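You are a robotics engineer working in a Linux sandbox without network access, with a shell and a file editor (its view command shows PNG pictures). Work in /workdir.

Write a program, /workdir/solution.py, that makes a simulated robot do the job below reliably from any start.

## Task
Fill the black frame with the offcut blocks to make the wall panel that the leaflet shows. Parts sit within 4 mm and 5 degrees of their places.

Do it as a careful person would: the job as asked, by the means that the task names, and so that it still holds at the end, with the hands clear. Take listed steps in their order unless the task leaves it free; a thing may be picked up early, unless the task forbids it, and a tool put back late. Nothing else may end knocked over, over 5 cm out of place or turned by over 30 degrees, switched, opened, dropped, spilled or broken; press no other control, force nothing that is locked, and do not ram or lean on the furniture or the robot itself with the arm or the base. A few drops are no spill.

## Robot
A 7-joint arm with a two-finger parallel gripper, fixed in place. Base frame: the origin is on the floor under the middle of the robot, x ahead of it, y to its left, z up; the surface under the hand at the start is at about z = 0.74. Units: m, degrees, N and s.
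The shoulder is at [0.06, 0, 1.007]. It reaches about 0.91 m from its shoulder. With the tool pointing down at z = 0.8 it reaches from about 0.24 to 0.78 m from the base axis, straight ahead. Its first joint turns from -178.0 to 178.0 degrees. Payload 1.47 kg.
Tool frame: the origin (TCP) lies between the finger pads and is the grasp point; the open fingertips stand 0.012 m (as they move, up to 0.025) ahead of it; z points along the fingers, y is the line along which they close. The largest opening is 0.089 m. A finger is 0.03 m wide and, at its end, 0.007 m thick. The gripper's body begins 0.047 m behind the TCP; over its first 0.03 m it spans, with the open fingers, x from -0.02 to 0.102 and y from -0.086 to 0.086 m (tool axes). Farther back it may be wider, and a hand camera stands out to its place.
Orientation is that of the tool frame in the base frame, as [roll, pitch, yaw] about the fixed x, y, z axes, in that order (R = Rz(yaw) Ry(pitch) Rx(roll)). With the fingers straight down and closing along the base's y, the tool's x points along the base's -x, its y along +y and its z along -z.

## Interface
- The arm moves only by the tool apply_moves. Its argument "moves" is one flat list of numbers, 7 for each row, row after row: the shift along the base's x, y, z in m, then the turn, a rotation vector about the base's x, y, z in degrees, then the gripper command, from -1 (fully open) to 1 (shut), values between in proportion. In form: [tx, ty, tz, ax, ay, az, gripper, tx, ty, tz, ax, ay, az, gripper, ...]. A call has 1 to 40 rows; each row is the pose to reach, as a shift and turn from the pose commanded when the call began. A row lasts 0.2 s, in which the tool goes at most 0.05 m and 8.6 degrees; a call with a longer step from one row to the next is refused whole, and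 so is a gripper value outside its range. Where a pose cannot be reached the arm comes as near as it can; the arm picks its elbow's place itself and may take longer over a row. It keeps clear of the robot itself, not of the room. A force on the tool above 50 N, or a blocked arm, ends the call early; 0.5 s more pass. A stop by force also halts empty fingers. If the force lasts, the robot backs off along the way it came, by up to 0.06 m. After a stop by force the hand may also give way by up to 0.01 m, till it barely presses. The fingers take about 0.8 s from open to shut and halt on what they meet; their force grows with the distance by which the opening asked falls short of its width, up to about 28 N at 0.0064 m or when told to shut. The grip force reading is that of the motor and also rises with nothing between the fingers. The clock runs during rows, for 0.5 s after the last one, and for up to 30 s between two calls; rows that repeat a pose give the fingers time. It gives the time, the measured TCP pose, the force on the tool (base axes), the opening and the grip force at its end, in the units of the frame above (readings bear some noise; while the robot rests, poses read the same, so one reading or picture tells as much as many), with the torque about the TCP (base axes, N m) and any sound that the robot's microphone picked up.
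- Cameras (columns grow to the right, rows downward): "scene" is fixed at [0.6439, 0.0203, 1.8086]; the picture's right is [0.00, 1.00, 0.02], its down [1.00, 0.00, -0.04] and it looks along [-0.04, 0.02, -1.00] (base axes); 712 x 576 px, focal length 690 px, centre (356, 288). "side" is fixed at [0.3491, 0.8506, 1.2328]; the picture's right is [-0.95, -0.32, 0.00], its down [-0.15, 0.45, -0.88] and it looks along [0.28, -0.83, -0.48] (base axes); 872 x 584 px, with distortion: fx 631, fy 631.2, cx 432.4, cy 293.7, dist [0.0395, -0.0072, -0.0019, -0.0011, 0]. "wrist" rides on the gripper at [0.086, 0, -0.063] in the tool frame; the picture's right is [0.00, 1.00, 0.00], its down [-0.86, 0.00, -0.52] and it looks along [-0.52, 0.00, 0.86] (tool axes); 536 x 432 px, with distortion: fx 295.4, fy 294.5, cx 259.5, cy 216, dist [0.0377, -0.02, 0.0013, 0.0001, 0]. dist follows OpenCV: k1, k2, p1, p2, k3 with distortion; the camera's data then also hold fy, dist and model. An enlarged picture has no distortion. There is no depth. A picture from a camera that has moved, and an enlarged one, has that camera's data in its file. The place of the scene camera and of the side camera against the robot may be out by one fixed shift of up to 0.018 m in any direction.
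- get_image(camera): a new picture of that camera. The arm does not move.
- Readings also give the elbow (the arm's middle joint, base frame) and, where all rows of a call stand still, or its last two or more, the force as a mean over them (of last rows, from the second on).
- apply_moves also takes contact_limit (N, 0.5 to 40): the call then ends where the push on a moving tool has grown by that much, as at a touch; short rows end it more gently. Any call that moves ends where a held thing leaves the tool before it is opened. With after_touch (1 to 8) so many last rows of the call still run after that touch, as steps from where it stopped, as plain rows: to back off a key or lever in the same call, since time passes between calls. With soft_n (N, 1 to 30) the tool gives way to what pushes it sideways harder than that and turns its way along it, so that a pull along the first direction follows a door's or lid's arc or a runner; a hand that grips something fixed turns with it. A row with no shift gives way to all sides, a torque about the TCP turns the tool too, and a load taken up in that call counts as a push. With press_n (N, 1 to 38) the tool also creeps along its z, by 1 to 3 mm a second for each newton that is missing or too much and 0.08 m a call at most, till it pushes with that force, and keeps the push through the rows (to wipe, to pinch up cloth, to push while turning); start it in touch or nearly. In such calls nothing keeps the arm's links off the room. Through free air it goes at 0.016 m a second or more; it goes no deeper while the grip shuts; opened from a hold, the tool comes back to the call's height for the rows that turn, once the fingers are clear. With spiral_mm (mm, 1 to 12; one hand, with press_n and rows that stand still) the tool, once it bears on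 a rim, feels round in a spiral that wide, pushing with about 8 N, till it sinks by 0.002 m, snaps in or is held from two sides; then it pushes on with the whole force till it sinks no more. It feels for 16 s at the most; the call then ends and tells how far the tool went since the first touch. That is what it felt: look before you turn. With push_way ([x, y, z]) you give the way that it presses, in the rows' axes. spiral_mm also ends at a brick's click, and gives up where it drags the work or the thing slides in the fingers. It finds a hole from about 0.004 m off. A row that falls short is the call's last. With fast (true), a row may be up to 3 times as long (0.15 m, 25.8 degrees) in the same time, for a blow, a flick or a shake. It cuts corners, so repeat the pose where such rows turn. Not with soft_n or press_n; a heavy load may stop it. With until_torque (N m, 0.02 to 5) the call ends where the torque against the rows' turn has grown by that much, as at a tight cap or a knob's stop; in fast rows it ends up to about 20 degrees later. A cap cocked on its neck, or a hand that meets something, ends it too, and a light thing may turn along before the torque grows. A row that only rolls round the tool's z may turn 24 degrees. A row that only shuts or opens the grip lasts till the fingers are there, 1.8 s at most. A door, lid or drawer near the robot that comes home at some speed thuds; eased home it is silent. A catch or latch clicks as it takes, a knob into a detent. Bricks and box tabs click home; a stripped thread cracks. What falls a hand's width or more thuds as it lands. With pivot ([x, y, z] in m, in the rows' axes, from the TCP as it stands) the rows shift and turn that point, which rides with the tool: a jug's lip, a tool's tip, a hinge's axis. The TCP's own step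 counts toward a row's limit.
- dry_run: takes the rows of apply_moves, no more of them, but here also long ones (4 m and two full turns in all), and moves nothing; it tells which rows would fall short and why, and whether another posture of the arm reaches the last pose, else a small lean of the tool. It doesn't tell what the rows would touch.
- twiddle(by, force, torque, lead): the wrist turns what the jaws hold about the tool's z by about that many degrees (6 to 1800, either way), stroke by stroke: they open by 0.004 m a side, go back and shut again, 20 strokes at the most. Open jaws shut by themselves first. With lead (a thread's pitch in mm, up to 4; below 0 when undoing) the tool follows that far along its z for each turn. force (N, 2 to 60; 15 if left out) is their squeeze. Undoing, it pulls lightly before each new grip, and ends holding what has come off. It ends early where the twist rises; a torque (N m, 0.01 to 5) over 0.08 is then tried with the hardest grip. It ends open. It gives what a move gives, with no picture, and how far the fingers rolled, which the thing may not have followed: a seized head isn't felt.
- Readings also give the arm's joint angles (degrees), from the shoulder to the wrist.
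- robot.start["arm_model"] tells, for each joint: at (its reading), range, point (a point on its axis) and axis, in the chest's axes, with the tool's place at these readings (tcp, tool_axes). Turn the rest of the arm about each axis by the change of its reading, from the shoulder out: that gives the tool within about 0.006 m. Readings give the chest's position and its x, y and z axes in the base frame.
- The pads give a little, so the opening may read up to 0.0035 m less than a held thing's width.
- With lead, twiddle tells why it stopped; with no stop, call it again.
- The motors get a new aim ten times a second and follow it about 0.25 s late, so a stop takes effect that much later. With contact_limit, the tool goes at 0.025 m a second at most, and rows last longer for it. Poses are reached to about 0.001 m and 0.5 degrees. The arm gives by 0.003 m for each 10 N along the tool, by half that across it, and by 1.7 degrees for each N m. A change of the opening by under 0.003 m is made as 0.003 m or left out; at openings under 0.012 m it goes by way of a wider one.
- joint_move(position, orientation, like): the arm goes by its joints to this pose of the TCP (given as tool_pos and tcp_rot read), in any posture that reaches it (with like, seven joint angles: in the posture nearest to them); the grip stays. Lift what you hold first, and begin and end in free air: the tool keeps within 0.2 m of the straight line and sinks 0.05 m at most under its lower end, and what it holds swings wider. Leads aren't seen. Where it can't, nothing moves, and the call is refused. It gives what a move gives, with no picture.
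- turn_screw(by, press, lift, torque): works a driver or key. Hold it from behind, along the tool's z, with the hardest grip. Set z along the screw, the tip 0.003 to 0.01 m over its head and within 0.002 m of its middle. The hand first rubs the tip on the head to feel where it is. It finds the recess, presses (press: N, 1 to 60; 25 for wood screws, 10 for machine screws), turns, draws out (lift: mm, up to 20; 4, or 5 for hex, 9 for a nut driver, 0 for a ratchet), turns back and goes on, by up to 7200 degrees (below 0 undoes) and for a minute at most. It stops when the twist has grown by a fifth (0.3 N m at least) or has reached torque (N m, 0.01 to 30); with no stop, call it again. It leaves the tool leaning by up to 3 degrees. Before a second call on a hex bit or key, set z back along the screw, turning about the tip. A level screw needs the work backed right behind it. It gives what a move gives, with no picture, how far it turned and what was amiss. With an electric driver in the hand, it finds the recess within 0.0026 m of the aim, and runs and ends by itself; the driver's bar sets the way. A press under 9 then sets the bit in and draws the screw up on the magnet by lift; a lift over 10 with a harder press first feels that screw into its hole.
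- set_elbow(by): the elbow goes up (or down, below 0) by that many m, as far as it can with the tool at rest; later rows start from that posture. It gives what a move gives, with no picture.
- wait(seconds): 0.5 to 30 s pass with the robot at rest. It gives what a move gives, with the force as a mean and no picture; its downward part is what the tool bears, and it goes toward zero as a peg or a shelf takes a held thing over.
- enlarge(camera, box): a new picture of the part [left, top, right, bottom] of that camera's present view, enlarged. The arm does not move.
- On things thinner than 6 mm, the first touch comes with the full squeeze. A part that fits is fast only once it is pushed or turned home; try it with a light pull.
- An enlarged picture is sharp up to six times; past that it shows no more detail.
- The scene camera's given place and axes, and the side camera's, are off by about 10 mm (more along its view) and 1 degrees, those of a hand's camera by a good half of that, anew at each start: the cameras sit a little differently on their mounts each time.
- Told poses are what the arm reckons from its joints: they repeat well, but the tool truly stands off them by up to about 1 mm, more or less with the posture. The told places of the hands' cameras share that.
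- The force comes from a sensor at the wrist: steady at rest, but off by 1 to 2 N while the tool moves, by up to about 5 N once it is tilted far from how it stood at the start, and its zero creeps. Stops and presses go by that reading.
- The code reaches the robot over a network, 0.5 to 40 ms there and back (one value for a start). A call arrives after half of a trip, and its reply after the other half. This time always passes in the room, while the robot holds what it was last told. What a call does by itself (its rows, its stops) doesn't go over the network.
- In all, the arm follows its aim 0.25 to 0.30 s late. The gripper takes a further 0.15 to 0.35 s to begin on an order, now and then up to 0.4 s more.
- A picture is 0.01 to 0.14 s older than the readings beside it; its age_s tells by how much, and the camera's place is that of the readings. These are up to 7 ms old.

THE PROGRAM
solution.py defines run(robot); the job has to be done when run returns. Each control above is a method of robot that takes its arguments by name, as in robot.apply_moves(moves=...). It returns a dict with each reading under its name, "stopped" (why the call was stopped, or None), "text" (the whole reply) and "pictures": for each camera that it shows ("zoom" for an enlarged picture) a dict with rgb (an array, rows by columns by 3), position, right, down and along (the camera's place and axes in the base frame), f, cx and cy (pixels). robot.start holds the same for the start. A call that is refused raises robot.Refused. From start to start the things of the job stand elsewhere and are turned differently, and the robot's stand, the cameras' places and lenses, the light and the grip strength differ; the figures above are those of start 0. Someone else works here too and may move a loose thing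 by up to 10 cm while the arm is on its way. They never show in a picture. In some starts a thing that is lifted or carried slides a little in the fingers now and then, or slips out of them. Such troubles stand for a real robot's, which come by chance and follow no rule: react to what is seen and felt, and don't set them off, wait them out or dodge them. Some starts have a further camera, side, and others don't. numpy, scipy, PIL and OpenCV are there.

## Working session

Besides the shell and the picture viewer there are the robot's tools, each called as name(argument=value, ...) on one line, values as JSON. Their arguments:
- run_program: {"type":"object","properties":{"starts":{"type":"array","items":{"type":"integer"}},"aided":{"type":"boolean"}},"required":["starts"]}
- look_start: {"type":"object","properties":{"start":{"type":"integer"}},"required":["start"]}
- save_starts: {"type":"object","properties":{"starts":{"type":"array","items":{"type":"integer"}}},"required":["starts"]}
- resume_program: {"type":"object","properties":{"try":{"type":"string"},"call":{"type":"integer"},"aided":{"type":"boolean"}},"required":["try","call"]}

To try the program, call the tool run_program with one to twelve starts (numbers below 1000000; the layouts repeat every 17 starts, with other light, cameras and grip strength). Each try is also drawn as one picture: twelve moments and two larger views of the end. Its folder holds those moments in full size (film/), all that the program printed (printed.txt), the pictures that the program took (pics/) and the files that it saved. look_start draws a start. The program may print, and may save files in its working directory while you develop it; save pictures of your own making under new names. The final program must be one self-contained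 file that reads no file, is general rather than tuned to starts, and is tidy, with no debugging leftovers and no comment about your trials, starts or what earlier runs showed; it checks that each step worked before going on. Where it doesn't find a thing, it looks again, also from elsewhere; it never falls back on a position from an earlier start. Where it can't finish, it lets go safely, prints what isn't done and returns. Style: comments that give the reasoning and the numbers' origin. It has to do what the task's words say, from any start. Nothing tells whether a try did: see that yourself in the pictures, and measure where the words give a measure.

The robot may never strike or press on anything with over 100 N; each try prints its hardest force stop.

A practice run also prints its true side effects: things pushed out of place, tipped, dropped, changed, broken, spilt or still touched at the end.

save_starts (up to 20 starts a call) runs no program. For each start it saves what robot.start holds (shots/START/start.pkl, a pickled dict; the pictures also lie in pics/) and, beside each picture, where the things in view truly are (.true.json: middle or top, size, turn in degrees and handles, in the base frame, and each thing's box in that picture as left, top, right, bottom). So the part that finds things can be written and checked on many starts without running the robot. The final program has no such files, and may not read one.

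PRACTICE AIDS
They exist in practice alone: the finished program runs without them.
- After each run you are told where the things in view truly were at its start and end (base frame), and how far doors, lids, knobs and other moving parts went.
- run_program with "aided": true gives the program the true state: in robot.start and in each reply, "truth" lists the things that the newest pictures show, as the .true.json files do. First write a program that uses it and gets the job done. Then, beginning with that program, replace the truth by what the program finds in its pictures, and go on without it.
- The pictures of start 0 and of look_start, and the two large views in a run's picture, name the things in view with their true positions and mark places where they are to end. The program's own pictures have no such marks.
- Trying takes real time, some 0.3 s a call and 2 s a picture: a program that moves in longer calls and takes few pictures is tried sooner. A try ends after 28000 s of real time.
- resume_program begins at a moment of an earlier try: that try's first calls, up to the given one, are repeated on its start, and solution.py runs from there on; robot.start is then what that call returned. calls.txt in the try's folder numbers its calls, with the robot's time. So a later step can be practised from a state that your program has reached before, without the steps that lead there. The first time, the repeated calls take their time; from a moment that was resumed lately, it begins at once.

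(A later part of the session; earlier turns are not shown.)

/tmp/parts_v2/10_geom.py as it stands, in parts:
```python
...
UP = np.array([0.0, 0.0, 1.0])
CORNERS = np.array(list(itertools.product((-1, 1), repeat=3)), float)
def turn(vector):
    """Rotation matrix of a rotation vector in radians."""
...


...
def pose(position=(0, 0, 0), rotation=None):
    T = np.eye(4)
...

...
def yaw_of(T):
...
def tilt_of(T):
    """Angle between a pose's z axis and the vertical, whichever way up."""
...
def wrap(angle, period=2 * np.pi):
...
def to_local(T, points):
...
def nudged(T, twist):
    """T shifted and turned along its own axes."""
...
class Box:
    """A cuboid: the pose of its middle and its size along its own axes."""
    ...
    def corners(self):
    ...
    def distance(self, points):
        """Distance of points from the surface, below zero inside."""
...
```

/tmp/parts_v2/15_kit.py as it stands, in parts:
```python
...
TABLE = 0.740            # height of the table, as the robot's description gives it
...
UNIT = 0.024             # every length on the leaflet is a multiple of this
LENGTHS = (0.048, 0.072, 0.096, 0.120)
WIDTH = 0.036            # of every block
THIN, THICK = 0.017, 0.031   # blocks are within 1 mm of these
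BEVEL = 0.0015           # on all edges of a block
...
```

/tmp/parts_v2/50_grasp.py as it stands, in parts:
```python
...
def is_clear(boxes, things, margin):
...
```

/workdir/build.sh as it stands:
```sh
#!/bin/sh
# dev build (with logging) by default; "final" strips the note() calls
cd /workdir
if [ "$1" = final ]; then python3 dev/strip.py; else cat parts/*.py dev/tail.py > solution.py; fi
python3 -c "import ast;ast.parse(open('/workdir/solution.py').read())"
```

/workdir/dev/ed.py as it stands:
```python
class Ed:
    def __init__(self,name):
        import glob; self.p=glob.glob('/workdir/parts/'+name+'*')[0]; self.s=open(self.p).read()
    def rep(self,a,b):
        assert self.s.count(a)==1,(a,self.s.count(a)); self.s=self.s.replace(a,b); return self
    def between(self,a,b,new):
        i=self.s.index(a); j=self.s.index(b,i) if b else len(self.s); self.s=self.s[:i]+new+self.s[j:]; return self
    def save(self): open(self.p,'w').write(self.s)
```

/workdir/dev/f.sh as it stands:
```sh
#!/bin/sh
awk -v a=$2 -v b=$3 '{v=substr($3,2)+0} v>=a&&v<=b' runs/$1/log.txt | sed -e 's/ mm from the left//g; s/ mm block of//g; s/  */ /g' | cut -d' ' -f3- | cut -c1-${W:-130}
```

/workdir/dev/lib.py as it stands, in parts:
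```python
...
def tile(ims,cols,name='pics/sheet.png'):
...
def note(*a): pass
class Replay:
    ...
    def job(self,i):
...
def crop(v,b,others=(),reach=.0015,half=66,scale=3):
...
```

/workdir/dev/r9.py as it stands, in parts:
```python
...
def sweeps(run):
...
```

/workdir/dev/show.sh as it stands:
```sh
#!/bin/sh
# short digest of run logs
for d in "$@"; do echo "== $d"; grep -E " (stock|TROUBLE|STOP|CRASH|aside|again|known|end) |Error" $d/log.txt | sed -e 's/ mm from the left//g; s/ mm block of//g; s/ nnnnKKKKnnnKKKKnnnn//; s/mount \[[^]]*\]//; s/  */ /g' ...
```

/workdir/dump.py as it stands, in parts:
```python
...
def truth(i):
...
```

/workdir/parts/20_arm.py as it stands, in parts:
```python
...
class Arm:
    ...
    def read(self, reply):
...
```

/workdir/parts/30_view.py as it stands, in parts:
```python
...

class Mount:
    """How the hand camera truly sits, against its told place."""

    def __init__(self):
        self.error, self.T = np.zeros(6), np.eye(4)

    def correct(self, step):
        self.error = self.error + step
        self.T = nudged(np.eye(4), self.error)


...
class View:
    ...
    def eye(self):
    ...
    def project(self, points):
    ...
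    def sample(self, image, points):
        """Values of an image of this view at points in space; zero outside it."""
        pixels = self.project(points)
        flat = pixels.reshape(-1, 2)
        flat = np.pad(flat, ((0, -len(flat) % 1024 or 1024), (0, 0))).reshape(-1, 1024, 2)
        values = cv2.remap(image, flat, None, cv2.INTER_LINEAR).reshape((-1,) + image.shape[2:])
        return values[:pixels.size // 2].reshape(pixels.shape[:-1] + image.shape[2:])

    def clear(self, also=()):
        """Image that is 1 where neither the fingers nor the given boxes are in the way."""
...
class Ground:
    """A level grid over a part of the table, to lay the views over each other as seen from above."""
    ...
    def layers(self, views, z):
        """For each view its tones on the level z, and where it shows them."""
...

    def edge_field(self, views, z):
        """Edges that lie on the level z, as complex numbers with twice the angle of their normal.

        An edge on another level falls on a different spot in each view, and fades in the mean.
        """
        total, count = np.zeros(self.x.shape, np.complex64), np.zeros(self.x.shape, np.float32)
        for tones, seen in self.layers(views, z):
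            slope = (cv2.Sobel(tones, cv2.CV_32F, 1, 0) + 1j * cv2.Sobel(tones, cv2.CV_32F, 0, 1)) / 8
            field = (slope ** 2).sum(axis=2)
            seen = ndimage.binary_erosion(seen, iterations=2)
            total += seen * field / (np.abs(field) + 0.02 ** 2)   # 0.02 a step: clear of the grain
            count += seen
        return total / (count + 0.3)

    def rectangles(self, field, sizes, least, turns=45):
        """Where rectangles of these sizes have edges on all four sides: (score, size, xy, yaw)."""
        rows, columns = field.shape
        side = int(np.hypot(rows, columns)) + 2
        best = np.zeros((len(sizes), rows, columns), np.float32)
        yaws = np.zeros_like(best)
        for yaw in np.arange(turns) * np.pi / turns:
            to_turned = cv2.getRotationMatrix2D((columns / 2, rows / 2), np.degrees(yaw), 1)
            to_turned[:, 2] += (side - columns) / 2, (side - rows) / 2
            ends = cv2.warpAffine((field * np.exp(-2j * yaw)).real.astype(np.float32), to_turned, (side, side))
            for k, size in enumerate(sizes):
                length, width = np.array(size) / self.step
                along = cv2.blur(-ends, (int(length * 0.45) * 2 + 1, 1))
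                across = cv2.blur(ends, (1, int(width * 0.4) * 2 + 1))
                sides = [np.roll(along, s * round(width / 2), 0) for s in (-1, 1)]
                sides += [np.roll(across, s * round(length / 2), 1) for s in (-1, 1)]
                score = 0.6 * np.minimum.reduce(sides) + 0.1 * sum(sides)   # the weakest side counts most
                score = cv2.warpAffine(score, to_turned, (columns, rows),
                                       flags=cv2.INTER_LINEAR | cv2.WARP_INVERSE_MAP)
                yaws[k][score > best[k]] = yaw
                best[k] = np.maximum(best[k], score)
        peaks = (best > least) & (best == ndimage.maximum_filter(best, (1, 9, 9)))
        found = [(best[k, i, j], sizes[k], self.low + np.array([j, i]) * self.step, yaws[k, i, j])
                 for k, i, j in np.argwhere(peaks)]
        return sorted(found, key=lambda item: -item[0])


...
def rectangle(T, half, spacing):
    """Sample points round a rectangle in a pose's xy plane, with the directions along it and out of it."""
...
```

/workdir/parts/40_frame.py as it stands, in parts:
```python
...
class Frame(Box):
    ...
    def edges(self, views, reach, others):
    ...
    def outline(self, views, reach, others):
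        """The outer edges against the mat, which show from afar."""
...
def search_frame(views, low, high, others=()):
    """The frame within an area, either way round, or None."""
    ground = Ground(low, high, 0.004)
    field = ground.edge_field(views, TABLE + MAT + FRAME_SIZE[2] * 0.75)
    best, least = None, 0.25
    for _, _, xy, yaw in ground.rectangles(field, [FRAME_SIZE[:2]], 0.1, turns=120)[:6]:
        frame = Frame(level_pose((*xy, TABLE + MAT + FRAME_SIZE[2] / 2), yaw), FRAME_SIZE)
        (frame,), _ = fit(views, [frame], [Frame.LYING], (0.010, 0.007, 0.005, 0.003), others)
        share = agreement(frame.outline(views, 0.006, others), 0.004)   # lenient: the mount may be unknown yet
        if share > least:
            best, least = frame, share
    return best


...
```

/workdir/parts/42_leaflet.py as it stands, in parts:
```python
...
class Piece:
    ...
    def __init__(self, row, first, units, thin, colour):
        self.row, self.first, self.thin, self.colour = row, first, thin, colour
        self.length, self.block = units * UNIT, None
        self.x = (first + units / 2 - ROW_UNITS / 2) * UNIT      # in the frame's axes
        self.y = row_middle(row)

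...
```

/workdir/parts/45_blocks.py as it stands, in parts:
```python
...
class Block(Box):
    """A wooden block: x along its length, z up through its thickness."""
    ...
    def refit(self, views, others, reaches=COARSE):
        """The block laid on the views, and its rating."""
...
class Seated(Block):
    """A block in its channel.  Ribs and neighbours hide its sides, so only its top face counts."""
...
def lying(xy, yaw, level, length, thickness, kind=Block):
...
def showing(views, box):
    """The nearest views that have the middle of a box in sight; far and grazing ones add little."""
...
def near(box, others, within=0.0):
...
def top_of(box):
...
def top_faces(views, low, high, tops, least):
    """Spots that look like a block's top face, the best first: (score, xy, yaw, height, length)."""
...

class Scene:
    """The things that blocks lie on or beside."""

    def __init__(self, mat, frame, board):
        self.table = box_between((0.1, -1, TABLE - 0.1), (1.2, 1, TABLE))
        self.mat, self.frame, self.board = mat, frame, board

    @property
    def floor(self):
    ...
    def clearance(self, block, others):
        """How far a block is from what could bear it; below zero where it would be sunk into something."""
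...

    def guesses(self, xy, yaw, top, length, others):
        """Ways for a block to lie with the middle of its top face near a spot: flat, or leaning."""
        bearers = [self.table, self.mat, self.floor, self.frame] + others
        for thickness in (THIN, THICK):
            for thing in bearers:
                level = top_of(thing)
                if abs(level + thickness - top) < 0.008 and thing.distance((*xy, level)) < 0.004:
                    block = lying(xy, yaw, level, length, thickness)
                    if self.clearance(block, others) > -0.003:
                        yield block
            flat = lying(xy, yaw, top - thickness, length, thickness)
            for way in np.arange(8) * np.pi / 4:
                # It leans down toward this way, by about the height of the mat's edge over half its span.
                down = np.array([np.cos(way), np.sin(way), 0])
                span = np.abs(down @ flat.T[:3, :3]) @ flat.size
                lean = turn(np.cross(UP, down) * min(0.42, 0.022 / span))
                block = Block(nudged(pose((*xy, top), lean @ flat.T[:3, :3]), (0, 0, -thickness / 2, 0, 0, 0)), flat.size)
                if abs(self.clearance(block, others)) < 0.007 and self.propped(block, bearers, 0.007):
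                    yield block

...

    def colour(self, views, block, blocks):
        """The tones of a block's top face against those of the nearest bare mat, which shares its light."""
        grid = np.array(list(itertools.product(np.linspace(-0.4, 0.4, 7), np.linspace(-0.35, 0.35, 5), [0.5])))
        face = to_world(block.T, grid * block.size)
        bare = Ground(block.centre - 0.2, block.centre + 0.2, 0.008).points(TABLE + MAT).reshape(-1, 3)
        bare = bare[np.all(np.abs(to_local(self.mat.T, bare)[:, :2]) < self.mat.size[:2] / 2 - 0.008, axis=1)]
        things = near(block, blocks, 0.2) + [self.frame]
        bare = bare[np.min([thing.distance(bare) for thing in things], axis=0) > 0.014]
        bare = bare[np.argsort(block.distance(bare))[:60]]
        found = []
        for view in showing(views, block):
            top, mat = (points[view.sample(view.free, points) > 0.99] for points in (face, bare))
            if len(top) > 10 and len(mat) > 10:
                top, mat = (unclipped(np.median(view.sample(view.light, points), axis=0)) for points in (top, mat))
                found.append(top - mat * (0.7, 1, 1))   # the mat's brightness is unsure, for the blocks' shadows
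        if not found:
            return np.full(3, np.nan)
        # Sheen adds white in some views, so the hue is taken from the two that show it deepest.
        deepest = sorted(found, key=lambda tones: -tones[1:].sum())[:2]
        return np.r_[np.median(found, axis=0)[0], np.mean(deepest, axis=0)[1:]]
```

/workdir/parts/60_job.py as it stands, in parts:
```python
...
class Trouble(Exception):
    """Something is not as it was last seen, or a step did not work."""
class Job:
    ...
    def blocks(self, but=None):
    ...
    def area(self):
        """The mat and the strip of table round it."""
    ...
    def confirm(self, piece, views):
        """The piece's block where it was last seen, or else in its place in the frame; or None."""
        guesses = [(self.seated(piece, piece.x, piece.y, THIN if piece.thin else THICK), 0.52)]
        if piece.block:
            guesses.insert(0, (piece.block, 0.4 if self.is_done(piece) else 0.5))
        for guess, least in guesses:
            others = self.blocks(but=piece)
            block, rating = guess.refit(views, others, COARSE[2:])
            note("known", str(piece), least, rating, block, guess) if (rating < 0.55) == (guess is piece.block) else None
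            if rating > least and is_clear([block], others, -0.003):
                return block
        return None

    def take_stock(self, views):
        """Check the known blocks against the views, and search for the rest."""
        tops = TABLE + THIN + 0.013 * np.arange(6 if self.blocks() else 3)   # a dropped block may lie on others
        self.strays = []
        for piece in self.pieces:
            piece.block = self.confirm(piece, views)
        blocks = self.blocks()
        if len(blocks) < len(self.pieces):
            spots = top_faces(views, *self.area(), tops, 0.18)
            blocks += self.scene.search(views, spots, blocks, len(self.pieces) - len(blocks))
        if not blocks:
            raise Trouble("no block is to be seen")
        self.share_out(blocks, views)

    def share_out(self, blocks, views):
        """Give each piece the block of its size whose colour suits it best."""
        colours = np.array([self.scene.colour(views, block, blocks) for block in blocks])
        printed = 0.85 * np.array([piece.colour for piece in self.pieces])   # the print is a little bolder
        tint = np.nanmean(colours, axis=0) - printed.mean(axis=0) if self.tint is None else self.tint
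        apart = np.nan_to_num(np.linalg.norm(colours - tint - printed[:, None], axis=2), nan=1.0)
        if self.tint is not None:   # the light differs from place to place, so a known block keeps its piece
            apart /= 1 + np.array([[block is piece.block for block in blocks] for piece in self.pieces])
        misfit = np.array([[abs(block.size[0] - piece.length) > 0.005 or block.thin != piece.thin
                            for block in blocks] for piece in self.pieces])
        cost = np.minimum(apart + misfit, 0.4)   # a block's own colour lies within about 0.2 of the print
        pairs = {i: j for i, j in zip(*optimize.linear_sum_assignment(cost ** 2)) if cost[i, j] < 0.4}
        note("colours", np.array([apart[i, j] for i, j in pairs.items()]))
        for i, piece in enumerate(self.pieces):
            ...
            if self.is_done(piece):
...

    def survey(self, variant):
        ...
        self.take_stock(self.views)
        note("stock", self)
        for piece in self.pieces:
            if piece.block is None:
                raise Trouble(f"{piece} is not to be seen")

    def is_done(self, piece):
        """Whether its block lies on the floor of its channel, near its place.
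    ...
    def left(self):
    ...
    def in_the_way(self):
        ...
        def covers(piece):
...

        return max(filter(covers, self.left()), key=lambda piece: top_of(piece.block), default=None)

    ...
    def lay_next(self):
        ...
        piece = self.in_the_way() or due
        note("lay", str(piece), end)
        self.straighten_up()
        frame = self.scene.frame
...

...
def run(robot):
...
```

View /workdir/pics/sheet.png

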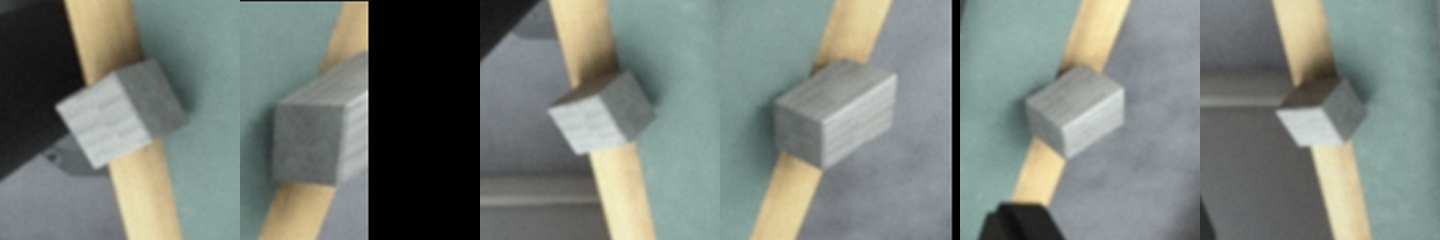

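```bash
cd /workdir && dev/f.sh 015_start26 30 37; echo; dev/f.sh 015_start26 56 62; grep -hE " (down|blocked) " runs/015_start2[68]/log.txt | awk '{printf "%s ", $5}'; echo; grep -hE " (placed|neighbour|look|in hand|frame) " runs/015_start2[68]/log.txt | grep -v stock | sed 's/in hand/hand/' | awk '{a[$4]=a[$4]" "$5} END{for(k in a) print k, a[k]}' | python3 -c "
import sys
for l in sys.stdin:
    k,*v=l.split(); v=sorted(map(float,v)); print(k,v[:5],v[len(v)//2])"
```

```text
144 v30 look 0.81 d [ 0.86 -0.69 0. ] [ 0. -0. -0.06] t18.0
150 v30 held 0.036 0.000 [ 0.17 -0. 23.2 ]
155 v31 in hand 0.72 0.29 d [-0.75 0.29 -0.33] [ 0. 0.12 -0. ] t18.0
155 v31 frame 0.89 [0.84 0.2 2.21] d [ 0.32 0.16 -0.33] [-0. -0. 0.01] t16.0
155 v31 neighbour 0.70 d [-0.91 -0.1 0.01] [ 0. -0. -0.01] t16.8
160 v31 pushed 4.54 [0.2 0.2 0. ] [4.45 0.04 9.77]
162 v31 down 1.24 [0.1 0.2 0.4] [ 4.33 -0.26 1.37]
165 v32 frame 0.91 [0.69 0.17 1.97] d [ 0.19 -0.13 -0.64] [-0. -0. 0.02] t16.0
165 v32 neighbour 0.64 d [ 0. -0.09 0.01] [ 0. -0. 0.05] t16.8
165 v32 placed 0.86 [-1.27 0.52] 0.051
165 v32 lay the thin 72 row 1, 144 -1.00
169 v33 look 0.80 d [-0.58 0.09 -0.04] [0. 0. 0.31] t16.4
175 v33 held 0.036 0.000 [ 0.19 0. 24.5 ]
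179 v34 in hand 0.78 0.11 d [ 0.09 -0.11 0.24] [-0. -0.19 -0. ] t16.4
179 v34 frame 0.95 [0.74 0.25 3.56] d [-0.12 0.31 -0.25] [-0. -0. 0.09] t16.0
179 v34 neighbour 0.74 d [-0.38 -0.05 0. ] [0. 0. 0.02] t18.0
184 v34 pushed 3.50 [-0.1 -0.5 0.2] [ 2.97 -0. 9.94]
186 v34 down 5.13 [-0.1 0.3 -0.1] [ 3.09 -0.09 5.34]
186 v34 again 
187 v35 in hand 0.79 0.34 d [-0.01 -0.29 0.1 ] [-0. -0.14 -0. ] t16.4
187 v35 frame 0.95 [0.76 0.31 3.4 ] d [-0.1 0.1 -0.33] [-0. -0. 0.01] t16.0
187 v35 neighbour 0.81 d [-0.62 -0.12 0. ] [ 0. -0. -0.01] t18.0
192 v35 pushed 3.50 [ 0. -2.3 0.3] [ 2.23 1.02 10.34]
194 v35 down -0.17 [-0.8 -2.7 5. ] [2.9 0.5 0.04]
198 v36 frame 0.94 [0.54 0.19 2.26] d [ 0.12 -0.4 -0.17] [-0. -0. 0.] t16.0
198 v36 neighbour 0.66 d [-0.25 0.1 0. ] [-0. -0. 0.01] t18.0
198 v36 placed 0.74 [-2.04 -0.29] 0.12
198 v36 lay the thin 72 row 1, 216 -1.00
202 v37 look 0.84 d [-0.22 -0.19 0. ] [-0. 0. 0.05] t18.0
207 v37 held 0.036 0.000 [-0.2 0. 23.6]

349 v56 in hand 0.81 0.33 d [-0.85 0.33 -3.15] [-0. 0.14 -0. ] t18.0
349 v56 frame 0.84 [0.26 0.35 2.95] d [-1.07 0.35 -0.39] [ 0. -0. -0.09] t16.0
355 v56 down 1.87 [-0.2 -0.2 1.4] [0.02 0.18 2.05]
358 v57 frame 0.81 [0.23 0.26 2.27] d [-0.14 -0.47 -0.32] [-0. -0. 0.01] t16.0
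358 v57 placed 0.91 [2.25 0.22] -0.030
358 v57 lay the thin 96 row 5, 72 -1.00
360 v58 look 0.87 d [ 0.09 -0.15 -0.09] [-0. -0. 0.06] t17.0
366 v58 held 0.036 0.000 [-0.08 -0. 24.3 ]
369 v59 in hand 0.79 0.18 d [-0.28 -0.18 -0.41] [-0. -0.14 -0. ] t17.0
369 v59 frame 0.89 [0.8 0.25 2.8 ] d [ 0.5 0.1 -0.47] [-0. -0. 0.07] t16.0
369 v59 neighbour 0.69 d [-1.19 0.01 0. ] [ 0. -0. -0.01] t18.0
374 v59 pushed 5.56 [ 0.1 -1.2 -0.1] [ 4.75 -0.14 9.49]
376 v59 down 3.46 [ 0.1 -1. 1.3] [ 4.94 -0.34 3.49]
376 v59 again 
378 v60 in hand 0.81 -0.15 d [ 0.43 0.24 -3.62] [-0. -0.1 0. ] t17.0
378 v60 frame 0.90 [0.77 0.3 3.57] d [ 0.29 -0.54 -0.52] [ 0. -0. -0.06] t16.0
378 v60 neighbour 0.69 d [-2.71 -0.06 0. ] [ 0. -0. 0.01] t18.0
382 v60 pushed 3.50 [ 0. -1.2 0.3] [3.02 1.15 9.47]
385 v60 down -0.60 [ 1.7 -0.5 4.8] [ 2.92 0.05 -0.33]
388 v61 frame 0.86 [0.69 0.19 2.36] d [ 0.19 0.07 -0.74] [ 0. -0. 0.03] t16.0
388 v61 neighbour 0.68 d [-0.43 -0.03 0. ] [ 0. -0. -0.] t18.0
388 v61 placed 0.78 [-2.76 -0.55] -0.034
388 v61 lay the thin 48 row 5, 168 -1.00
391 v62 look 0.81 d [-0.48 0.07 0. ] [-0. 0. -0.07] t18.0
397 v62 held 0.036 0.17 [-0.08 0. 21.81]
-0.62 1.24 5.13 -0.17 1.05 0.47 0.95 -0.91 1.87 3.46 -0.60 1.23 0.12 0.19 0.76 0.64 0.99 0.93 -0.69 0.55 2.37 -0.80 0.64 -0.089 0.36 0.38 0.54 -0.59 0.79 0.13 0.79 0.092 -0.19 0.92 0.93 0.57 0.60 -0.65 0.035 0.75 
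placed [0.62, 0.63, 0.64, 0.7, 0.7] 0.86
hand [0.59, 0.62, 0.62, 0.62, 0.63] 0.79
neighbour [0.46, 0.61, 0.63, 0.63, 0.63] 0.69
frame [0.6, 0.6, 0.63, 0.63, 0.73] 0.89
look [0.6, 0.68, 0.7, 0.7, 0.75] 0.82
```

```bash
cd /workdir && cat > /tmp/e3.py <<'E'
import sys; sys.path.insert(0,'/workdir/dev')
from ed import Ed
e=Ed('30_view')
e.rep('''class Mount:''','''def edge_field(tones):
    """An image's edges, faint or strong alike, as complex numbers with twice the angle of their normal."""
    slope = (cv2.Sobel(tones, cv2.CV_32F, 1, 0) + 1j * cv2.Sobel(tones, cv2.CV_32F, 0, 1)) / 8
    field = (slope ** 2).sum(axis=2)
    return field / (np.abs(field) + 0.02 ** 2)   # 0.02 a pixel is clear of the grain


def four_sides(sides):
    """The score of a rectangle from those of its sides; the weakest counts most."""
    return 0.6 * np.min(sides, axis=0) + 0.1 * np.sum(sides, axis=0)


class Mount:''')
e.between('''    def edge_field(self''','''    def rectangles(''','''    def edges(self, views, z):
        """Edges that lie on the level z.  Others fall on a different spot in each view, and fade in the mean."""
        total, count = np.zeros(self.x.shape, np.complex64), np.zeros(self.x.shape, np.float32)
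        for tones, seen in self.layers(views, z):
            seen = ndimage.binary_erosion(seen, iterations=2)
            total += seen * edge_field(tones)
            count += seen
        return total / (count + 0.3)

''')
e.rep('''                score = 0.6 * np.minimum.reduce(sides) + 0.1 * sum(sides)   # the weakest side counts most
                score = cv2.warpAffine(score, to_turned, (columns, rows),''','''                score = cv2.warpAffine(four_sides(sides), to_turned, (columns, rows),''')
e.rep('''        flat = np.pad(flat, ((0, -len(flat) % 1024 or 1024), (0, 0))).reshape(-1, 1024, 2)''','''        flat = np.pad(flat, ((0, -len(flat) % 1024 or 1024), (0, 0))).reshape(-1, 1024, 2)   # remap wants an image''')
e.save()
Ed('40_frame').rep('ground.edge_field(','ground.edges(').save()
e=Ed('45_blocks')
e.rep('ground.edge_field(','ground.edges(')
e.rep('''class Scene:''','''def likeliest(views, poses, size):
    """Of many poses of a block, those whose top face has most edges round it in the views, the best first."""
    faces, ways, _ = rectangle(pose(UP * size[2] / 2), size / 2, 0.008)
    sides = [np.isclose(faces[:, axis], sign * size[axis] / 2) for axis in (0, 1) for sign in (-1, 1)]
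    points, ahead = (np.einsum("nij,pj->npi", poses[:, :3, :3], p) + poses[:, None, :3, 3] for p in (faces, faces + ways / 1000))
    total, count = 0.0, 0.3
    for view in views:
        field, free = edge_field(cv2.GaussianBlur(view.tones, (0, 0), 1.2)), view.sample(view.free, points)
        way = (view.project(ahead) - view.project(points)) @ (1, 1j)
        found = view.sample(np.dstack([field.real, field.imag]), points) @ (1, 1j)
        total, count = total - free * (found * np.exp(-2j * np.angle(way))).real, count + free
    return poses[np.argsort(-four_sides([(total / count)[:, side].mean(axis=1) for side in sides]))]


class Scene:''')
e.between('''    def guesses(''','''    def colour(''','''    def flat_guesses(self, xy, yaw, top, length, others):
        """Ways for a block to lie flat with its top face at a spot."""
        for thickness, thing in itertools.product((THIN, THICK), [self.table, self.mat, self.floor, self.frame] + others):
            level = top_of(thing)
            if abs(level + thickness - top) < 0.008 and thing.distance((*xy, level)) < 0.004:
                block = lying(xy, yaw, level, length, thickness)
                if self.clearance(block, others) > -0.003:
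                    yield block

    def resting_poses(self, xy, size, others):
        """All poses, on a coarse grid, in which a block would rest near a spot, however it leans."""
        ground = Ground(xy - 0.1, xy + 0.1, 0.002)
        levels = np.arange(TABLE, TABLE + 0.08, 0.002)
        heights = np.full(ground.x.shape, TABLE)
        for thing, z in itertools.product([self.mat, self.frame] + others, levels):
            heights[(thing.distance(ground.points(z - 0.001)) < 0) & (heights < z)] = z
        leans = [np.eye(3)] + [turn(np.radians(angle) * np.array([np.cos(way), np.sin(way), 0]))
                               for angle in (7, 14, 21, 30, 40) for way in np.arange(12) * np.pi / 6]
        turned = np.array([pose(rotation=lean @ turn(UP * yaw)) for lean in leans for yaw in np.arange(0, np.pi, 0.01 / size[0])])
        under = np.array(list(itertools.product(np.linspace(-0.5, 0.5, 9), np.linspace(-0.5, 0.5, 5), [-0.5]))) * size
        under = np.einsum("nij,pj->npi", turned[:, :3, :3], under)
        found = []
        for shift in itertools.product(np.arange(-4, 5) * 0.004, repeat=2):
            cells = ((under[..., :2] + xy + shift - ground.low) / ground.step).round().astype(int)
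            lift = heights[cells[..., 1], cells[..., 0]] - under[..., 2]
            # It rests where the points that touch lie all round its middle, within the grid's error.
            touch = lift > lift.max(axis=1, keepdims=True) - 0.05 * size[0]
            rests = np.all([(touch & (under @ way > -0.004)).any(axis=1) for way in CORNERS[::2] * (0.7, 0.7, 0)], axis=0)
            poses = turned[rests]
            poses[:, :2, 3], poses[:, 2, 3] = xy + shift, lift[rests].max(axis=1)
            found.append(poses)
        return np.concatenate(found)

    def free_guesses(self, views, xy, size, others):
        """The few most likely ways, each unlike the others, for a block to rest near a spot."""
        guesses, views = [], showing(views, Box(pose((*xy, TABLE + THICK)), size))[:4]
        for T in likeliest(views, self.resting_poses(xy, size, others), size)[:200]:
            block = Block(T, size)
            if len(guesses) < 4 and all(other.distance(block.corners()).max() > 0.005 for other in guesses):
                guesses.append(block)
        return guesses

    def search(self, views, spots, known, wanted):
        """Blocks of the wanted sizes at these spots: first the plain cases, then the rest at greater cost."""
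        sure, unsure, wanted, tried = [], [], list(wanted), []

        def accept(block):
            size = next((size for size in wanted if np.allclose(size, block.size, atol=0.005)), None)
            if size and is_clear([block], known + sure, -0.003):
                wanted.remove(size)
                sure.append(block)

        for thorough, (_, xy, yaw, top, length) in itertools.product((False, True), spots):
            core = lying(xy, yaw, top - 0.008, length, 0.004)
            others = near(core, known + sure, 0.08)
            if not wanted or len(showing(views, core)) < 2 or not is_clear([core], others + [self.board, self.floor], -0.003):
                continue
            if not thorough:
                guesses = self.flat_guesses(xy, yaw, top, length, others)
            elif len(tried) < 25 and all(math.dist(xy, other) > 0.015 for other in tried):
                guesses = [guess for size in sorted(set(wanted)) for guess in self.free_guesses(views, xy, np.array(size), others)]
                tried.append(xy)
            else:
                continue
            fits = [guess.refit(views, others) for guess in guesses]
            # A leaning block has more freedom to fit, and must do better.
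            fits = [(rating - 0.04 * (not block.flat), block) for block, rating in fits if abs(self.clearance(block, others)) < 0.004]
            rating, block = max(fits, key=lambda pair: pair[0], default=(0, None))
            if rating > 0.7:
                accept(block)
            elif rating > 0.45:
                unsure.append((rating, block))
        for _, block in sorted(unsure, key=lambda pair: -pair[0]):
            accept(block)
        return sure

''')
e.save()
e=Ed('60_job')
e.rep('''        blocks = self.blocks()
        if len(blocks) < len(self.pieces):
            spots = top_faces(views, *self.area(), tops, 0.18)
            blocks += self.scene.search(views, spots, blocks, len(self.pieces) - len(blocks))
''','''        blocks, wanted = self.blocks(), [piece.size for piece in self.pieces if piece.block is None]
        if wanted:
            blocks += self.scene.search(views, top_faces(views, *self.area(), tops, 0.15), blocks, wanted)
''')
e.rep('''THIN if piece.thin else THICK), 0.52)]''','''piece.size[2]), 0.52)]''')
e.rep('''        misfit = np.array([[abs(block.size[0] - piece.length) > 0.005 or block.thin != piece.thin
                            for block in blocks] for piece in self.pieces])
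''','''        misfit = np.array([[np.abs(block.size - piece.size).max() > 0.005 for block in blocks] for piece in self.pieces])
''')
e.rep('''        note("stock", self)
        for piece in self.pieces:
            if piece.block is None:
                raise Trouble(f"{piece} is not to be seen")
''','''        note("stock", self)
''')
e.rep('''        return max(filter(covers, self.left()), key''','''        return max((piece for piece in self.left() if piece.block and covers(piece)), key''')
e.rep('''        note("lay", str(piece), end)
''','''        if piece.block is None:
            raise Trouble(f"{piece} is not to be seen")
        note("lay", str(piece), end)
''')
e.save()
Ed('42_leaflet').rep('''        self.length, self.block = units * UNIT, None
''','''        self.length, self.block = units * UNIT, None
        self.size = self.length, WIDTH, THIN if thin else THICK
''').save()
E
python3 /tmp/e3.py && cat > dev/r19.py <<'E'
exec(open('dev/r9.py').read().split("if __name__")[0])
def check(blocks,start):
    out=[]
    for n,t in truth(start%17).items():
        if 'block' not in n: continue
        b=min(blocks,key=lambda b:math.dist(b.centre,t['centre'])); d=math.dist(b.centre,t['centre'])*1e3
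        dy=np.degrees(wrap(yaw_of(b.T)-np.radians(t['yaw']),np.pi)); dt=np.degrees(tilt_of(b.T))-t['tilt']
        if t['tilt'] or d>3 or abs(dy)>3 or abs(dt)>3: out.append('%s d%.1f y%.0f t%.0f/%d'%(n[:-6],d,dy,dt,t['tilt']))
    return out
if __name__=='__main__':
  for a_ in sys.argv[1:]:
    run,*ks=a_.split(':'); R=Replay('runs/'+run); S=sweeps(run)
    for k in (map(int,ks) if ks else [0]):
        a,b,nx=S[k]; j=R.job(min(nx,R.n-1)); V=R.views(a,b); t=time.time()
        for p in j.pieces: p.block=None
        j.take_stock(V)
        print(run,k,'%.0fs'%(time.time()-t),len(j.blocks()),[str(p) for p in j.pieces if not p.block],'low',np.sort([b.rating(V,[o for o in j.blocks() if o is not b]) for b in j.blocks()])[:3],check(j.blocks(),int(run.split('start')[1])),flush=True)
E
python3 dev/r19.py 015_start27:0:1:2 012_start17 012_start20 012_start21
```

```text
015_start27 0 152s 17 ['the thin 120 mm block of row 3, 0 mm from the left', 'the thick 48 mm block of row 4, 240 mm from the left'] low [0.62 0.7  0.72] ['longest thin grey d104.2 y16 t-20/20', 'short thick grey d203.9 y63 t-21/21']
015_start27 1 140s 17 ['the thin 120 mm block of row 3, 0 mm from the left', 'the thick 48 mm block of row 4, 240 mm from the left'] low [0.6  0.7  0.74] ['longest thin grey d104.4 y16 t-20/20', 'short thick grey d204.3 y63 t-21/21']
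015_start27 2 159s 18 ['the thick 48 mm block of row 4, 240 mm from the left'] low [0.66 0.71 0.71] ['longest thin grey d2.0 y0 t-0/20', 'short thick grey d203.9 y63 t-21/21']
Still running in the background as job /tmp/bash_jobs.1000/5ec0a9d6c4da (pid 4666).
```

```bash
cd /workdir && kill -- -$(cat /tmp/bash_jobs.1000/5ec0a9d6c4da/pid); cat > dev/r20.py <<'E'
exec(open('dev/r9.py').read().split("if __name__")[0])
R=Replay('runs/015_start27'); a,b,nx=sweeps('015_start27')[0]; j=R.job(nx); V=R.views(a,b); sc=j.scene
print(sc.mat.centre,sc.mat.size,np.degrees(yaw_of(sc.mat.T)))
for xy,size in [((.352,.108),(.048,WIDTH,THICK)),((.365,-.168),(.12,WIDTH,THIN))]:
    xy=np.array(xy); size=np.array(size)
    t=time.time(); P=sc.resting_poses(xy,size,[]); t1=time.time(); G=sc.free_guesses(V,xy,size,[]); print(len(P),t1-t,time.time()-t1)
    for g in G:
        q,r=g.refit(V,[])
        print(g.centre,np.degrees([yaw_of(g.T),tilt_of(g.T)]).round(),'->',q.centre,np.degrees([yaw_of(q.T),tilt_of(q.T)]).round(),'%.2f'%r,'%.4f'%sc.clearance(q,[]))
spots=top_faces(V,*j.area(),TABLE+THIN+.013*np.arange(3),.15); print(len(spots))
kn=j.blocks(); kn=[k for k in kn if k.flat]; tried=[]
for s,xy,yaw,top,length in spots:
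    core = lying(xy, yaw, top - 0.008, length, 0.004)
    if len(showing(V, core)) < 2 or not is_clear([core], kn + [sc.board, sc.floor], -0.003): continue
    if all(math.dist(xy,o)>.015 for o in tried):
        tried.append(xy)
        if len(tried)<40: print(len(tried),'%.2f'%s,xy,end=' | ')
print(len(tried))
E
python3 dev/r20.py
```

```text
[0.53 0.08 0.75] [0.85 0.33 0.01] 90.0
18486 0.16710615158081055 0.5026135444641113
[0.36 0.1  0.76] [25. 21.] -> [0.36 0.11 0.77] [26. 19.] 0.69 0.0011
[0.36 0.11 0.77] [23. 21.] -> [0.36 0.11 0.77] [27. 19.] 0.69 0.0008
[0.36 0.11 0.76] [25. 14.] -> [0.36 0.11 0.77] [26. 19.] 0.69 0.0011
[0.36 0.1  0.76] [37. 14.] -> [0.36 0.11 0.77] [26. 19.] 0.70 0.0010
54027 0.3498575687408447 2.220942258834839
[ 0.36 -0.17  0.76] [77. 21.] -> [ 0.36 -0.17  0.76] [75. 20.] 0.68 -0.0002
[ 0.36 -0.16  0.76] [73. 21.] -> [ 0.36 -0.17  0.76] [75. 20.] 0.67 -0.0001
[ 0.37 -0.17  0.76] [81. 14.] -> [ 0.36 -0.17  0.76] [76. 20.] 0.68 -0.0002
[ 0.36 -0.16  0.76] [77. 14.] -> [ 0.36 -0.17  0.76] [75. 20.] 0.68 -0.0001
516
1 0.62 [0.4  0.31] | 2 0.62 [ 0.46 -0.16] | 3 0.60 [ 0.53 -0.15] | 4 0.58 [ 0.47 -0.14] | 5 0.57 [0.39 0.42] | 6 0.53 [0.59 0.32] | 7 0.52 [0.5 0.5] | 8 0.52 [0.39 0.4 ] | 9 0.52 [0.67 0.4 ] | 10 0.47 [0.41 0.41] | 11 0.46 [0.4  0.49] | 12 0.45 [ 0.54 -0.28] | 13 0.45 [ 0.53 -0.13] | 14 0.45 [0.55 0.42] | 15 0.44 [ 0.47 -0.24] | 16 0.43 [ 0.46 -0.28] | 17 0.36 [0.41 0.47] | 18 0.36 [0.46 0.29] | 19 0.35 [ 0.53 -0.26] | 20 0.35 [ 0.53 -0.19] | 21 0.34 [0.55 0.41] | 22 0.34 [0.66 0.39] | 23 0.32 [ 0.74 -0.17] | 24 0.32 [0.51 0.47] | 25 0.32 [ 0.47 -0.12] | 26 0.31 [ 0.6  -0.24] | 27 0.31 [0.46 0.41] | 28 0.31 [0.42 0.49] | 29 0.30 [0.41 0.32] | 30 0.30 [ 0.68 -0.17] | 31 0.29 [ 0.59 -0.17] | 32 0.29 [0.59 0.3 ] | 33 0.29 [0.39 0.44] |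 34 0.29 [ 0.5  -0.15] | 35 0.28 [0.46 0.44] | 36 0.27 [ 0.37 -0.17] | 37 0.27 [ 0.46 -0.26] | 38 0.26 [ 0.53 -0.17] | 39 0.26 [0.35 0.11] | 122
```

```bash
cd /workdir && cat > /tmp/e4.py <<'E'
import sys; sys.path.insert(0,'/workdir/dev')
from ed import Ed
e=Ed('30_view')
e.rep('''    def layers(self, views, z):
        """For each view its tones on the level z, and where it shows them."""''','''    def layers(self, views, z, known=()):
        """For each view its tones on the level z, and where it shows them clear of known things."""''')
e.rep('''view.sample(view.clear(view.held), points) > 0.99
            if seen.any():''','''view.sample(view.clear([*view.held, *known]), points) > 0.99
            if seen.any():''')
e.rep('''    def edges(self, views, z):''','''    def edges(self, views, z, known=()):''')
e.rep('''in self.layers(views, z):
            seen = ndimage''','''in self.layers(views, z, known):
            seen = ndimage''')
e.rep('''            outline = self.project(Box(box.T, box.size + 0.006).corners())
            cv2.fillConvexPoly(mask, cv2.convexHull(outline.clip(-3e4, 3e4).astype(np.int32)), 0)
''','''            corners = Box(box.T, box.size + 0.006).corners()
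            if to_local(self.camera, corners)[:, 2].min() > 0:
                cv2.fillConvexPoly(mask, cv2.convexHull(self.project(corners).clip(-3e4, 3e4).astype(np.int32)), 0)
''')
e.save()
e=Ed('45_blocks')
e.between('''def top_faces(''','''def likeliest(''','''def top_faces(views, area, tops, least, known=()):
    """Spots that look like the top face of a further block, the best first: (xy, yaw, height, length)."""
    ground = Ground(*area, 0.002)
    sizes = [(length - BEVEL, WIDTH - BEVEL) for length in LENGTHS]
    spots = [(score, xy, yaw, top, size[0] + BEVEL) for top in tops
             for score, size, xy, yaw in ground.rectangles(ground.edges(views, top, known), sizes, least)]
    return [spot[1:] for spot in sorted(spots, key=lambda spot: -spot[0])]


''')
e.rep('''    def clearance(self''','''    @property
    def area(self):
        """The low and high corner of the mat with the strip of table round it."""
        corners = self.mat.corners()
        return corners.min(axis=0) - 0.13, corners.max(axis=0) + 0.13

    def clearance(self''')
e.between('''    def search(''','''    def colour(''','''    def best_fit(self, views, guesses, others):
        """The guess that fits the views best and rests on something, with its rating."""
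        fits = [guess.refit(views, others) for guess in guesses]
        fits = [(block, rating - 0.04 * (not block.flat))   # a leaning block has more freedom, and must do better
                for block, rating in fits if abs(self.clearance(block, others)) < 0.004]
        return max(fits, key=lambda pair: pair[1], default=(None, 0.0))

    def search(self, views, known, wanted):
        """Further blocks of the wanted sizes: first those that plainly lie flat, then the rest at greater cost."""
        tops = TABLE + THIN + 0.013 * np.arange(6 if known else 3)   # a dropped block may lie on others
        found, unsure, wanted, tried = [], [], list(wanted), []

        def accept(block):
            size = next((size for size in wanted if np.allclose(size, block.size, atol=0.005)), None)
            if size and is_clear([block], known + found, -0.003):
                wanted.remove(size)
                found.append(block)

        for thorough, least, sure in ((False, 0.3, 0.7), (True, 0.1, 0.6)):
            for xy, yaw, top, length in top_faces(views, self.area, tops, least, known + found) if wanted else ():
                core = lying(xy, yaw, top - 0.008, length, 0.004)
                others = near(core, known + found, 0.08)
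                if not wanted or len(showing(views, core)) < 2 or not is_clear([core], others + [self.board, self.floor], -0.003):
                    continue
                if not thorough:
                    guesses = self.flat_guesses(xy, yaw, top, length, others)
                elif len(tried) < 20 and all(math.dist(xy, other) > 0.015 for other in tried):
                    guesses = [guess for size in sorted(set(wanted)) for guess in self.free_guesses(views, xy, np.array(size), others)]
                    tried.append(xy)
                else:
                    continue
                block, rating = self.best_fit(views, guesses, others)
                note("spot", len(tried), xy, rating) if thorough else None
                if rating > sure:
                    accept(block)
                elif rating > 0.45:
                    unsure.append((block, rating))
        for block, _ in sorted(unsure, key=lambda pair: -pair[1]):
            accept(block)
        return found

''')
e.rep('''        for thickness, thing in itertools.product((THIN, THICK), [self.table''','''        for thickness, thing in itertools.product((THIN, THICK), [self.table''')
e.save()
e=Ed('60_job')
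e.rep('''        tops = TABLE + THIN + 0.013 * np.arange(6 if self.blocks() else 3)   # a dropped block may lie on others
''','')
e.rep('''        blocks, wanted = self.blocks(), [piece.size for piece in self.pieces if piece.block is None]
        if wanted:
            blocks += self.scene.search(views, top_faces(views, *self.area(), tops, 0.15), blocks, wanted)
''','''        blocks = self.blocks()
        blocks += self.scene.search(views, blocks, [piece.size for piece in self.pieces if piece.block is None])
''')
e.between('''    def area(self):''','''    def move_frame''','')
e.rep('''for _, xy, yaw, top, length in top_faces(views[:-4], *self.area(), TABLE''','''for xy, yaw, top, length in top_faces(views[:-4], scene.area, TABLE''')
e.rep('''Ground(*self.area(), 0.015)''','''Ground(*scene.area, 0.015)''')
e.save()
E
python3 /tmp/e4.py && sed -i 's/^if __name__==.__main__.:$/def note(t,*a):\n    if t=="spot": print("    ",*a[:2],"%.2f"%a[2])\nif __name__=="__main__":/' dev/r19.py && (timeout 500 python3 dev/r19.py 015_start27:0:1:2 > /tmp/a.txt & timeout 500 python3 dev/r19.py 012_start17 012_start20 012_start21 > /tmp/b.txt; wait; cat /tmp/a.txt /tmp/b.txt)
```

```text
     1 [ 0.47 -0.25] 0.62
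     2 [ 0.47 -0.23] 0.26
     3 [ 0.46 -0.28] 0.24
     4 [ 0.37 -0.17] 0.64
     5 [0.35 0.11] 0.66
015_start27 0 28s 19 [] low [0.62 0.68 0.7 ] ['longest thin grey d2.4 y0 t-0/20', 'short thick grey d1.7 y-0 t-1/21']
     1 [ 0.47 -0.25] 0.60
     2 [ 0.46 -0.28] 0.18
     3 [0.35 0.1 ] 0.74
     4 [ 0.47 -0.23] 0.25
     5 [0.34 0.19] 0.00
     6 [ 0.38 -0.12] 0.20
     7 [ 0.39 -0.1 ] 0.19
     8 [ 0.37 -0.16] 0.67
015_start27 1 32s 19 [] low [0.6  0.7  0.71] ['longest thin grey d2.6 y0 t0/20', 'short thick grey d2.4 y0 t-2/21']
     1 [ 0.47 -0.25] 0.66
     2 [0.66 0.4 ] 0.74
     3 [ 0.47 -0.28] 0.28
     4 [0.66 0.38] 0.26
     5 [0.67 0.41] 0.24
     6 [ 0.36 -0.17] 0.67
     7 [0.35 0.11] 0.66
015_start27 2 40s 19 [] low [0.66 0.7  0.71] ['longest thin grey d2.0 y0 t-0/20', 'short thick grey d1.3 y1 t-2/21']
     1 [ 0.5 -0.3] 0.55
     2 [0.83 0.27] 0.63
     3 [0.52 0.45] 0.66
     4 [0.51 0.44] 0.13
     5 [ 0.51 -0.28] 0.54
     6 [ 0.78 -0.34] 0.16
     7 [ 0.5  -0.34] 0.24
     8 [ 0.77 -0.33] 0.00
     9 [0.53 0.44] 0.23
     10 [0.49 0.43] 0.15
     11 [ 0.6  -0.13] 0.24
     12 [0.6  0.44] 0.13
     13 [ 0.7  -0.37] 0.17
     14 [ 0.51 -0.22] 0.20
     15 [0.51 0.41] 0.19
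     16 [ 0.5  -0.36] 0.24
     17 [ 0.5  -0.26] 0.22
     18 [0.51 0.14] 0.15
     19 [ 0.4  -0.24] 0.18
     20 [ 0.4  -0.07] 0.14
012_start17 0 62s 19 [] low [0.55 0.66 0.67] ['short thick cherry d1.6 y0 t-2/17']
     1 [ 0.41 -0.34] 0.69
012_start20 0 13s 19 [] low [0.71 0.73 0.73] ['longest thin grey d1.2 y-0 t2/28']
     1 [ 0.42 -0.39] 0.68
     2 [ 0.29 -0.14] 0.66
     3 [ 0.52 -0.38] 0.66
     4 [ 0.57 -0.27] 0.67
     5 [ 0.3  -0.35] 0.53
     6 [ 0.37 -0.35] 0.69
     7 [ 0.37 -0.38] 0.30
     8 [0.26 0.11] 0.72
     9 [ 0.43 -0.33] 0.30
     10 [ 0.54 -0.43] 0.00
     11 [ 0.36 -0.41] 0.24
     12 [ 0.43 -0.41] 0.31
     13 [ 0.53 -0.39] 0.21
     14 [ 0.4 -0.4] 0.21
     15 [ 0.34 -0.41] 0.26
     16 [ 0.45 -0.4 ] 0.24
     17 [ 0.3  -0.39] 0.19
     18 [ 0.3  -0.33] 0.00
     19 [ 0.51 -0.36] 0.28
     20 [ 0.49 -0.18] 0.26
012_start21 0 91s 19 [] low [0.53 0.66 0.67] ['short thick maple d1.4 y-0 t0/22']
```

```bash
cd /workdir && cat > dev/r21.py <<'E'
exec(open('dev/r9.py').read().split("if __name__")[0])
ims=[]
for run,k in (('012_start21',8),('012_start17',8),('015_start27',2)):
    R=Replay('runs/'+run); a,b,nx=sweeps(run)[0]; j=R.job(nx); V=R.views(a,b); p=j.pieces[k]
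    q,r=p.block.refit(V,j.blocks(but=p)); print(run,r,q.centre,q.size)
    for v in showing(V,q): ims.append(crop(v,q,j.blocks(but=p),half=90,scale=1.4))
tile(ims,6)
E
python3 dev/r21.py
```

```text
012_start21 0.5221403606734047 [ 0.3  -0.35  0.76] [0.12 0.04 0.02]
012_start17 0.5470275582774331 [ 0.5  -0.3   0.76] [0.12 0.04 0.02]
015_start27 0.622761427231586 [ 0.47 -0.25  0.76] [0.07 0.04 0.02]
```

View /workdir/pics/sheet.png

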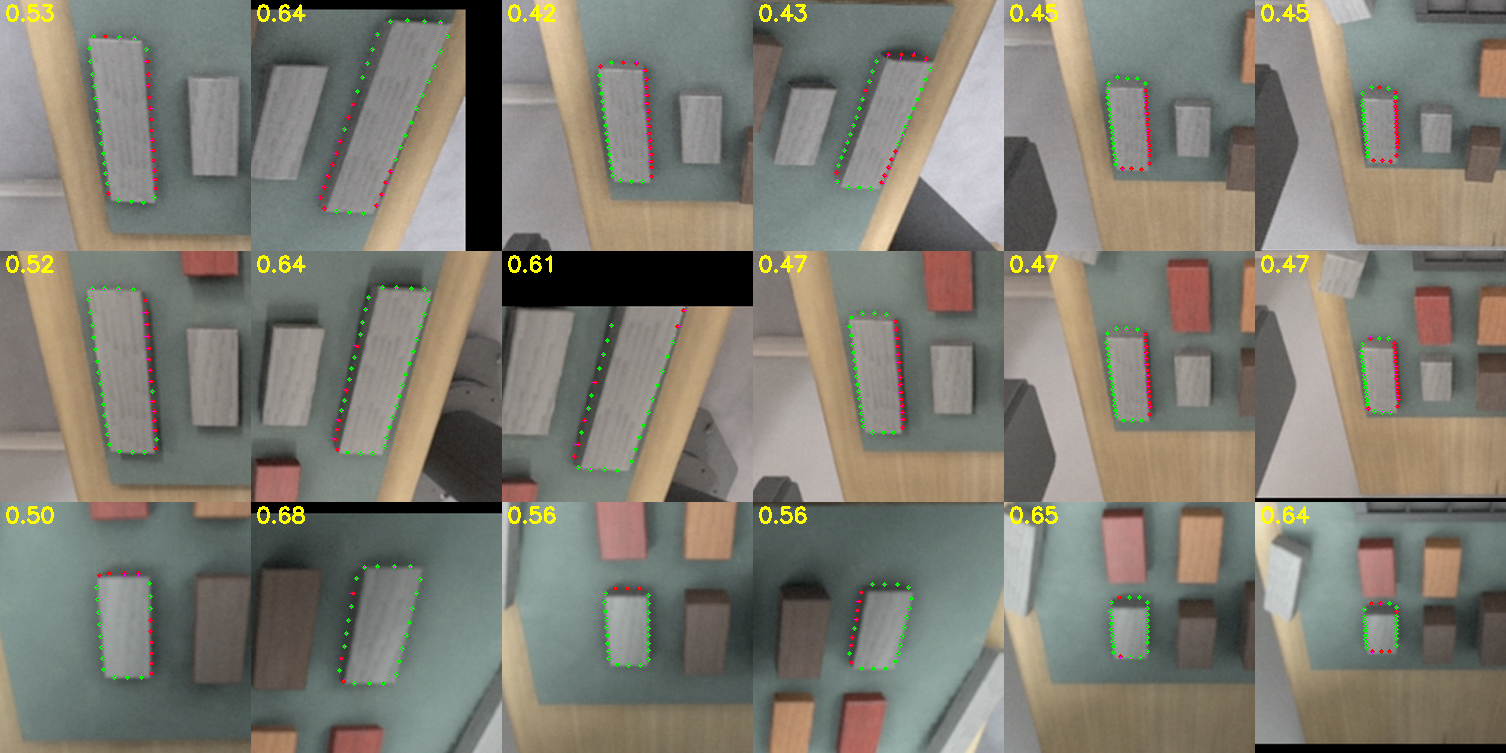

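```bash
cd /workdir && cat > dev/r22.py <<'E'
exec(open('dev/r9.py').read().split("if __name__")[0])
rng=np.random.default_rng(0)
def both(q,V,o): 
    a=q.rating(V,o); b=Seated(q.T,q.size).rating(V,o); return a,b,(a+b)/2
res={k:[] for k in ('sweep true','sweep moved','look true','look moved')}
for run in sys.argv[1:]:
    R=Replay('runs/'+run); a,b,nx=sweeps(run)[0]; j=R.job(nx); V=R.views(a,b); log=open('runs/'+run+'/log.txt').read()
    cases=[('sweep',V,p.block,j.blocks(but=p)) for p in j.pieces if p.block]
    for i in [int(m) for m in re.findall(r' v(\d+) +held ',log)]:
        j0=R.job(i); v=R.view(i); p=min((p for p in j0.pieces if p.block),key=lambda p:np.linalg.norm(to_local(v.tool,p.block.centre)[:2]))
        cases.append(('look',[v],p.block,j0.blocks(but=p)))
    for tag,W,bl,o in cases:
        q,r=bl.refit(W,o); res[tag+' true'].append(both(q,W,o))
        for d in ((.012,0),(-.025,0),(0,.012)):
            g,r=Block(nudged(q.T,(*d,0,0,0,0)),q.size).refit(W,o)
            if math.dist(g.centre,q.centre)>.005: res[tag+' moved'].append(both(g,W,o))
for k,v in res.items():
    v=np.sort(np.array(v),axis=0); print(k,len(v),*(v[:4].T if 'true' in k else v[::-1][[0,3,10,30]].T))
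E
python3 dev/r22.py 012_start21 012_start17 015_start27 015_start26 012_start20 014_start23 2>&1 | tail
```

```text
sweep true 112 [0.52 0.55 0.62 0.66] [0.51 0.59 0.61 0.64] [0.59 0.64 0.65 0.66]
sweep moved 272 [0.52 0.48 0.43 0.38] [0.52 0.49 0.46 0.41] [0.49 0.45 0.42 0.39]
look true 120 [0.7  0.71 0.72 0.72] [0.42 0.44 0.48 0.49] [0.57 0.6  0.6  0.62]
look moved 340 [0.69 0.54 0.48 0.43] [0.58 0.54 0.48 0.43] [0.64 0.49 0.47 0.42]
```

```bash
cd /workdir && python3 - <<'E'
import sys; sys.path.insert(0,'/workdir/dev')
from ed import Ed
Ed('45_blocks').rep('elif rating > 0.45:','elif rating > 0.4:   # a grey block in the shade may show little more').save()
Ed('60_job').rep('0.4 if self.is_done(piece) else 0.5))','0.4 if self.is_done(piece) else 0.45))').save()
E
./build.sh; sed -i 's/| (stock/ (stock/' dev/show.sh
```

```text
(no output)
```

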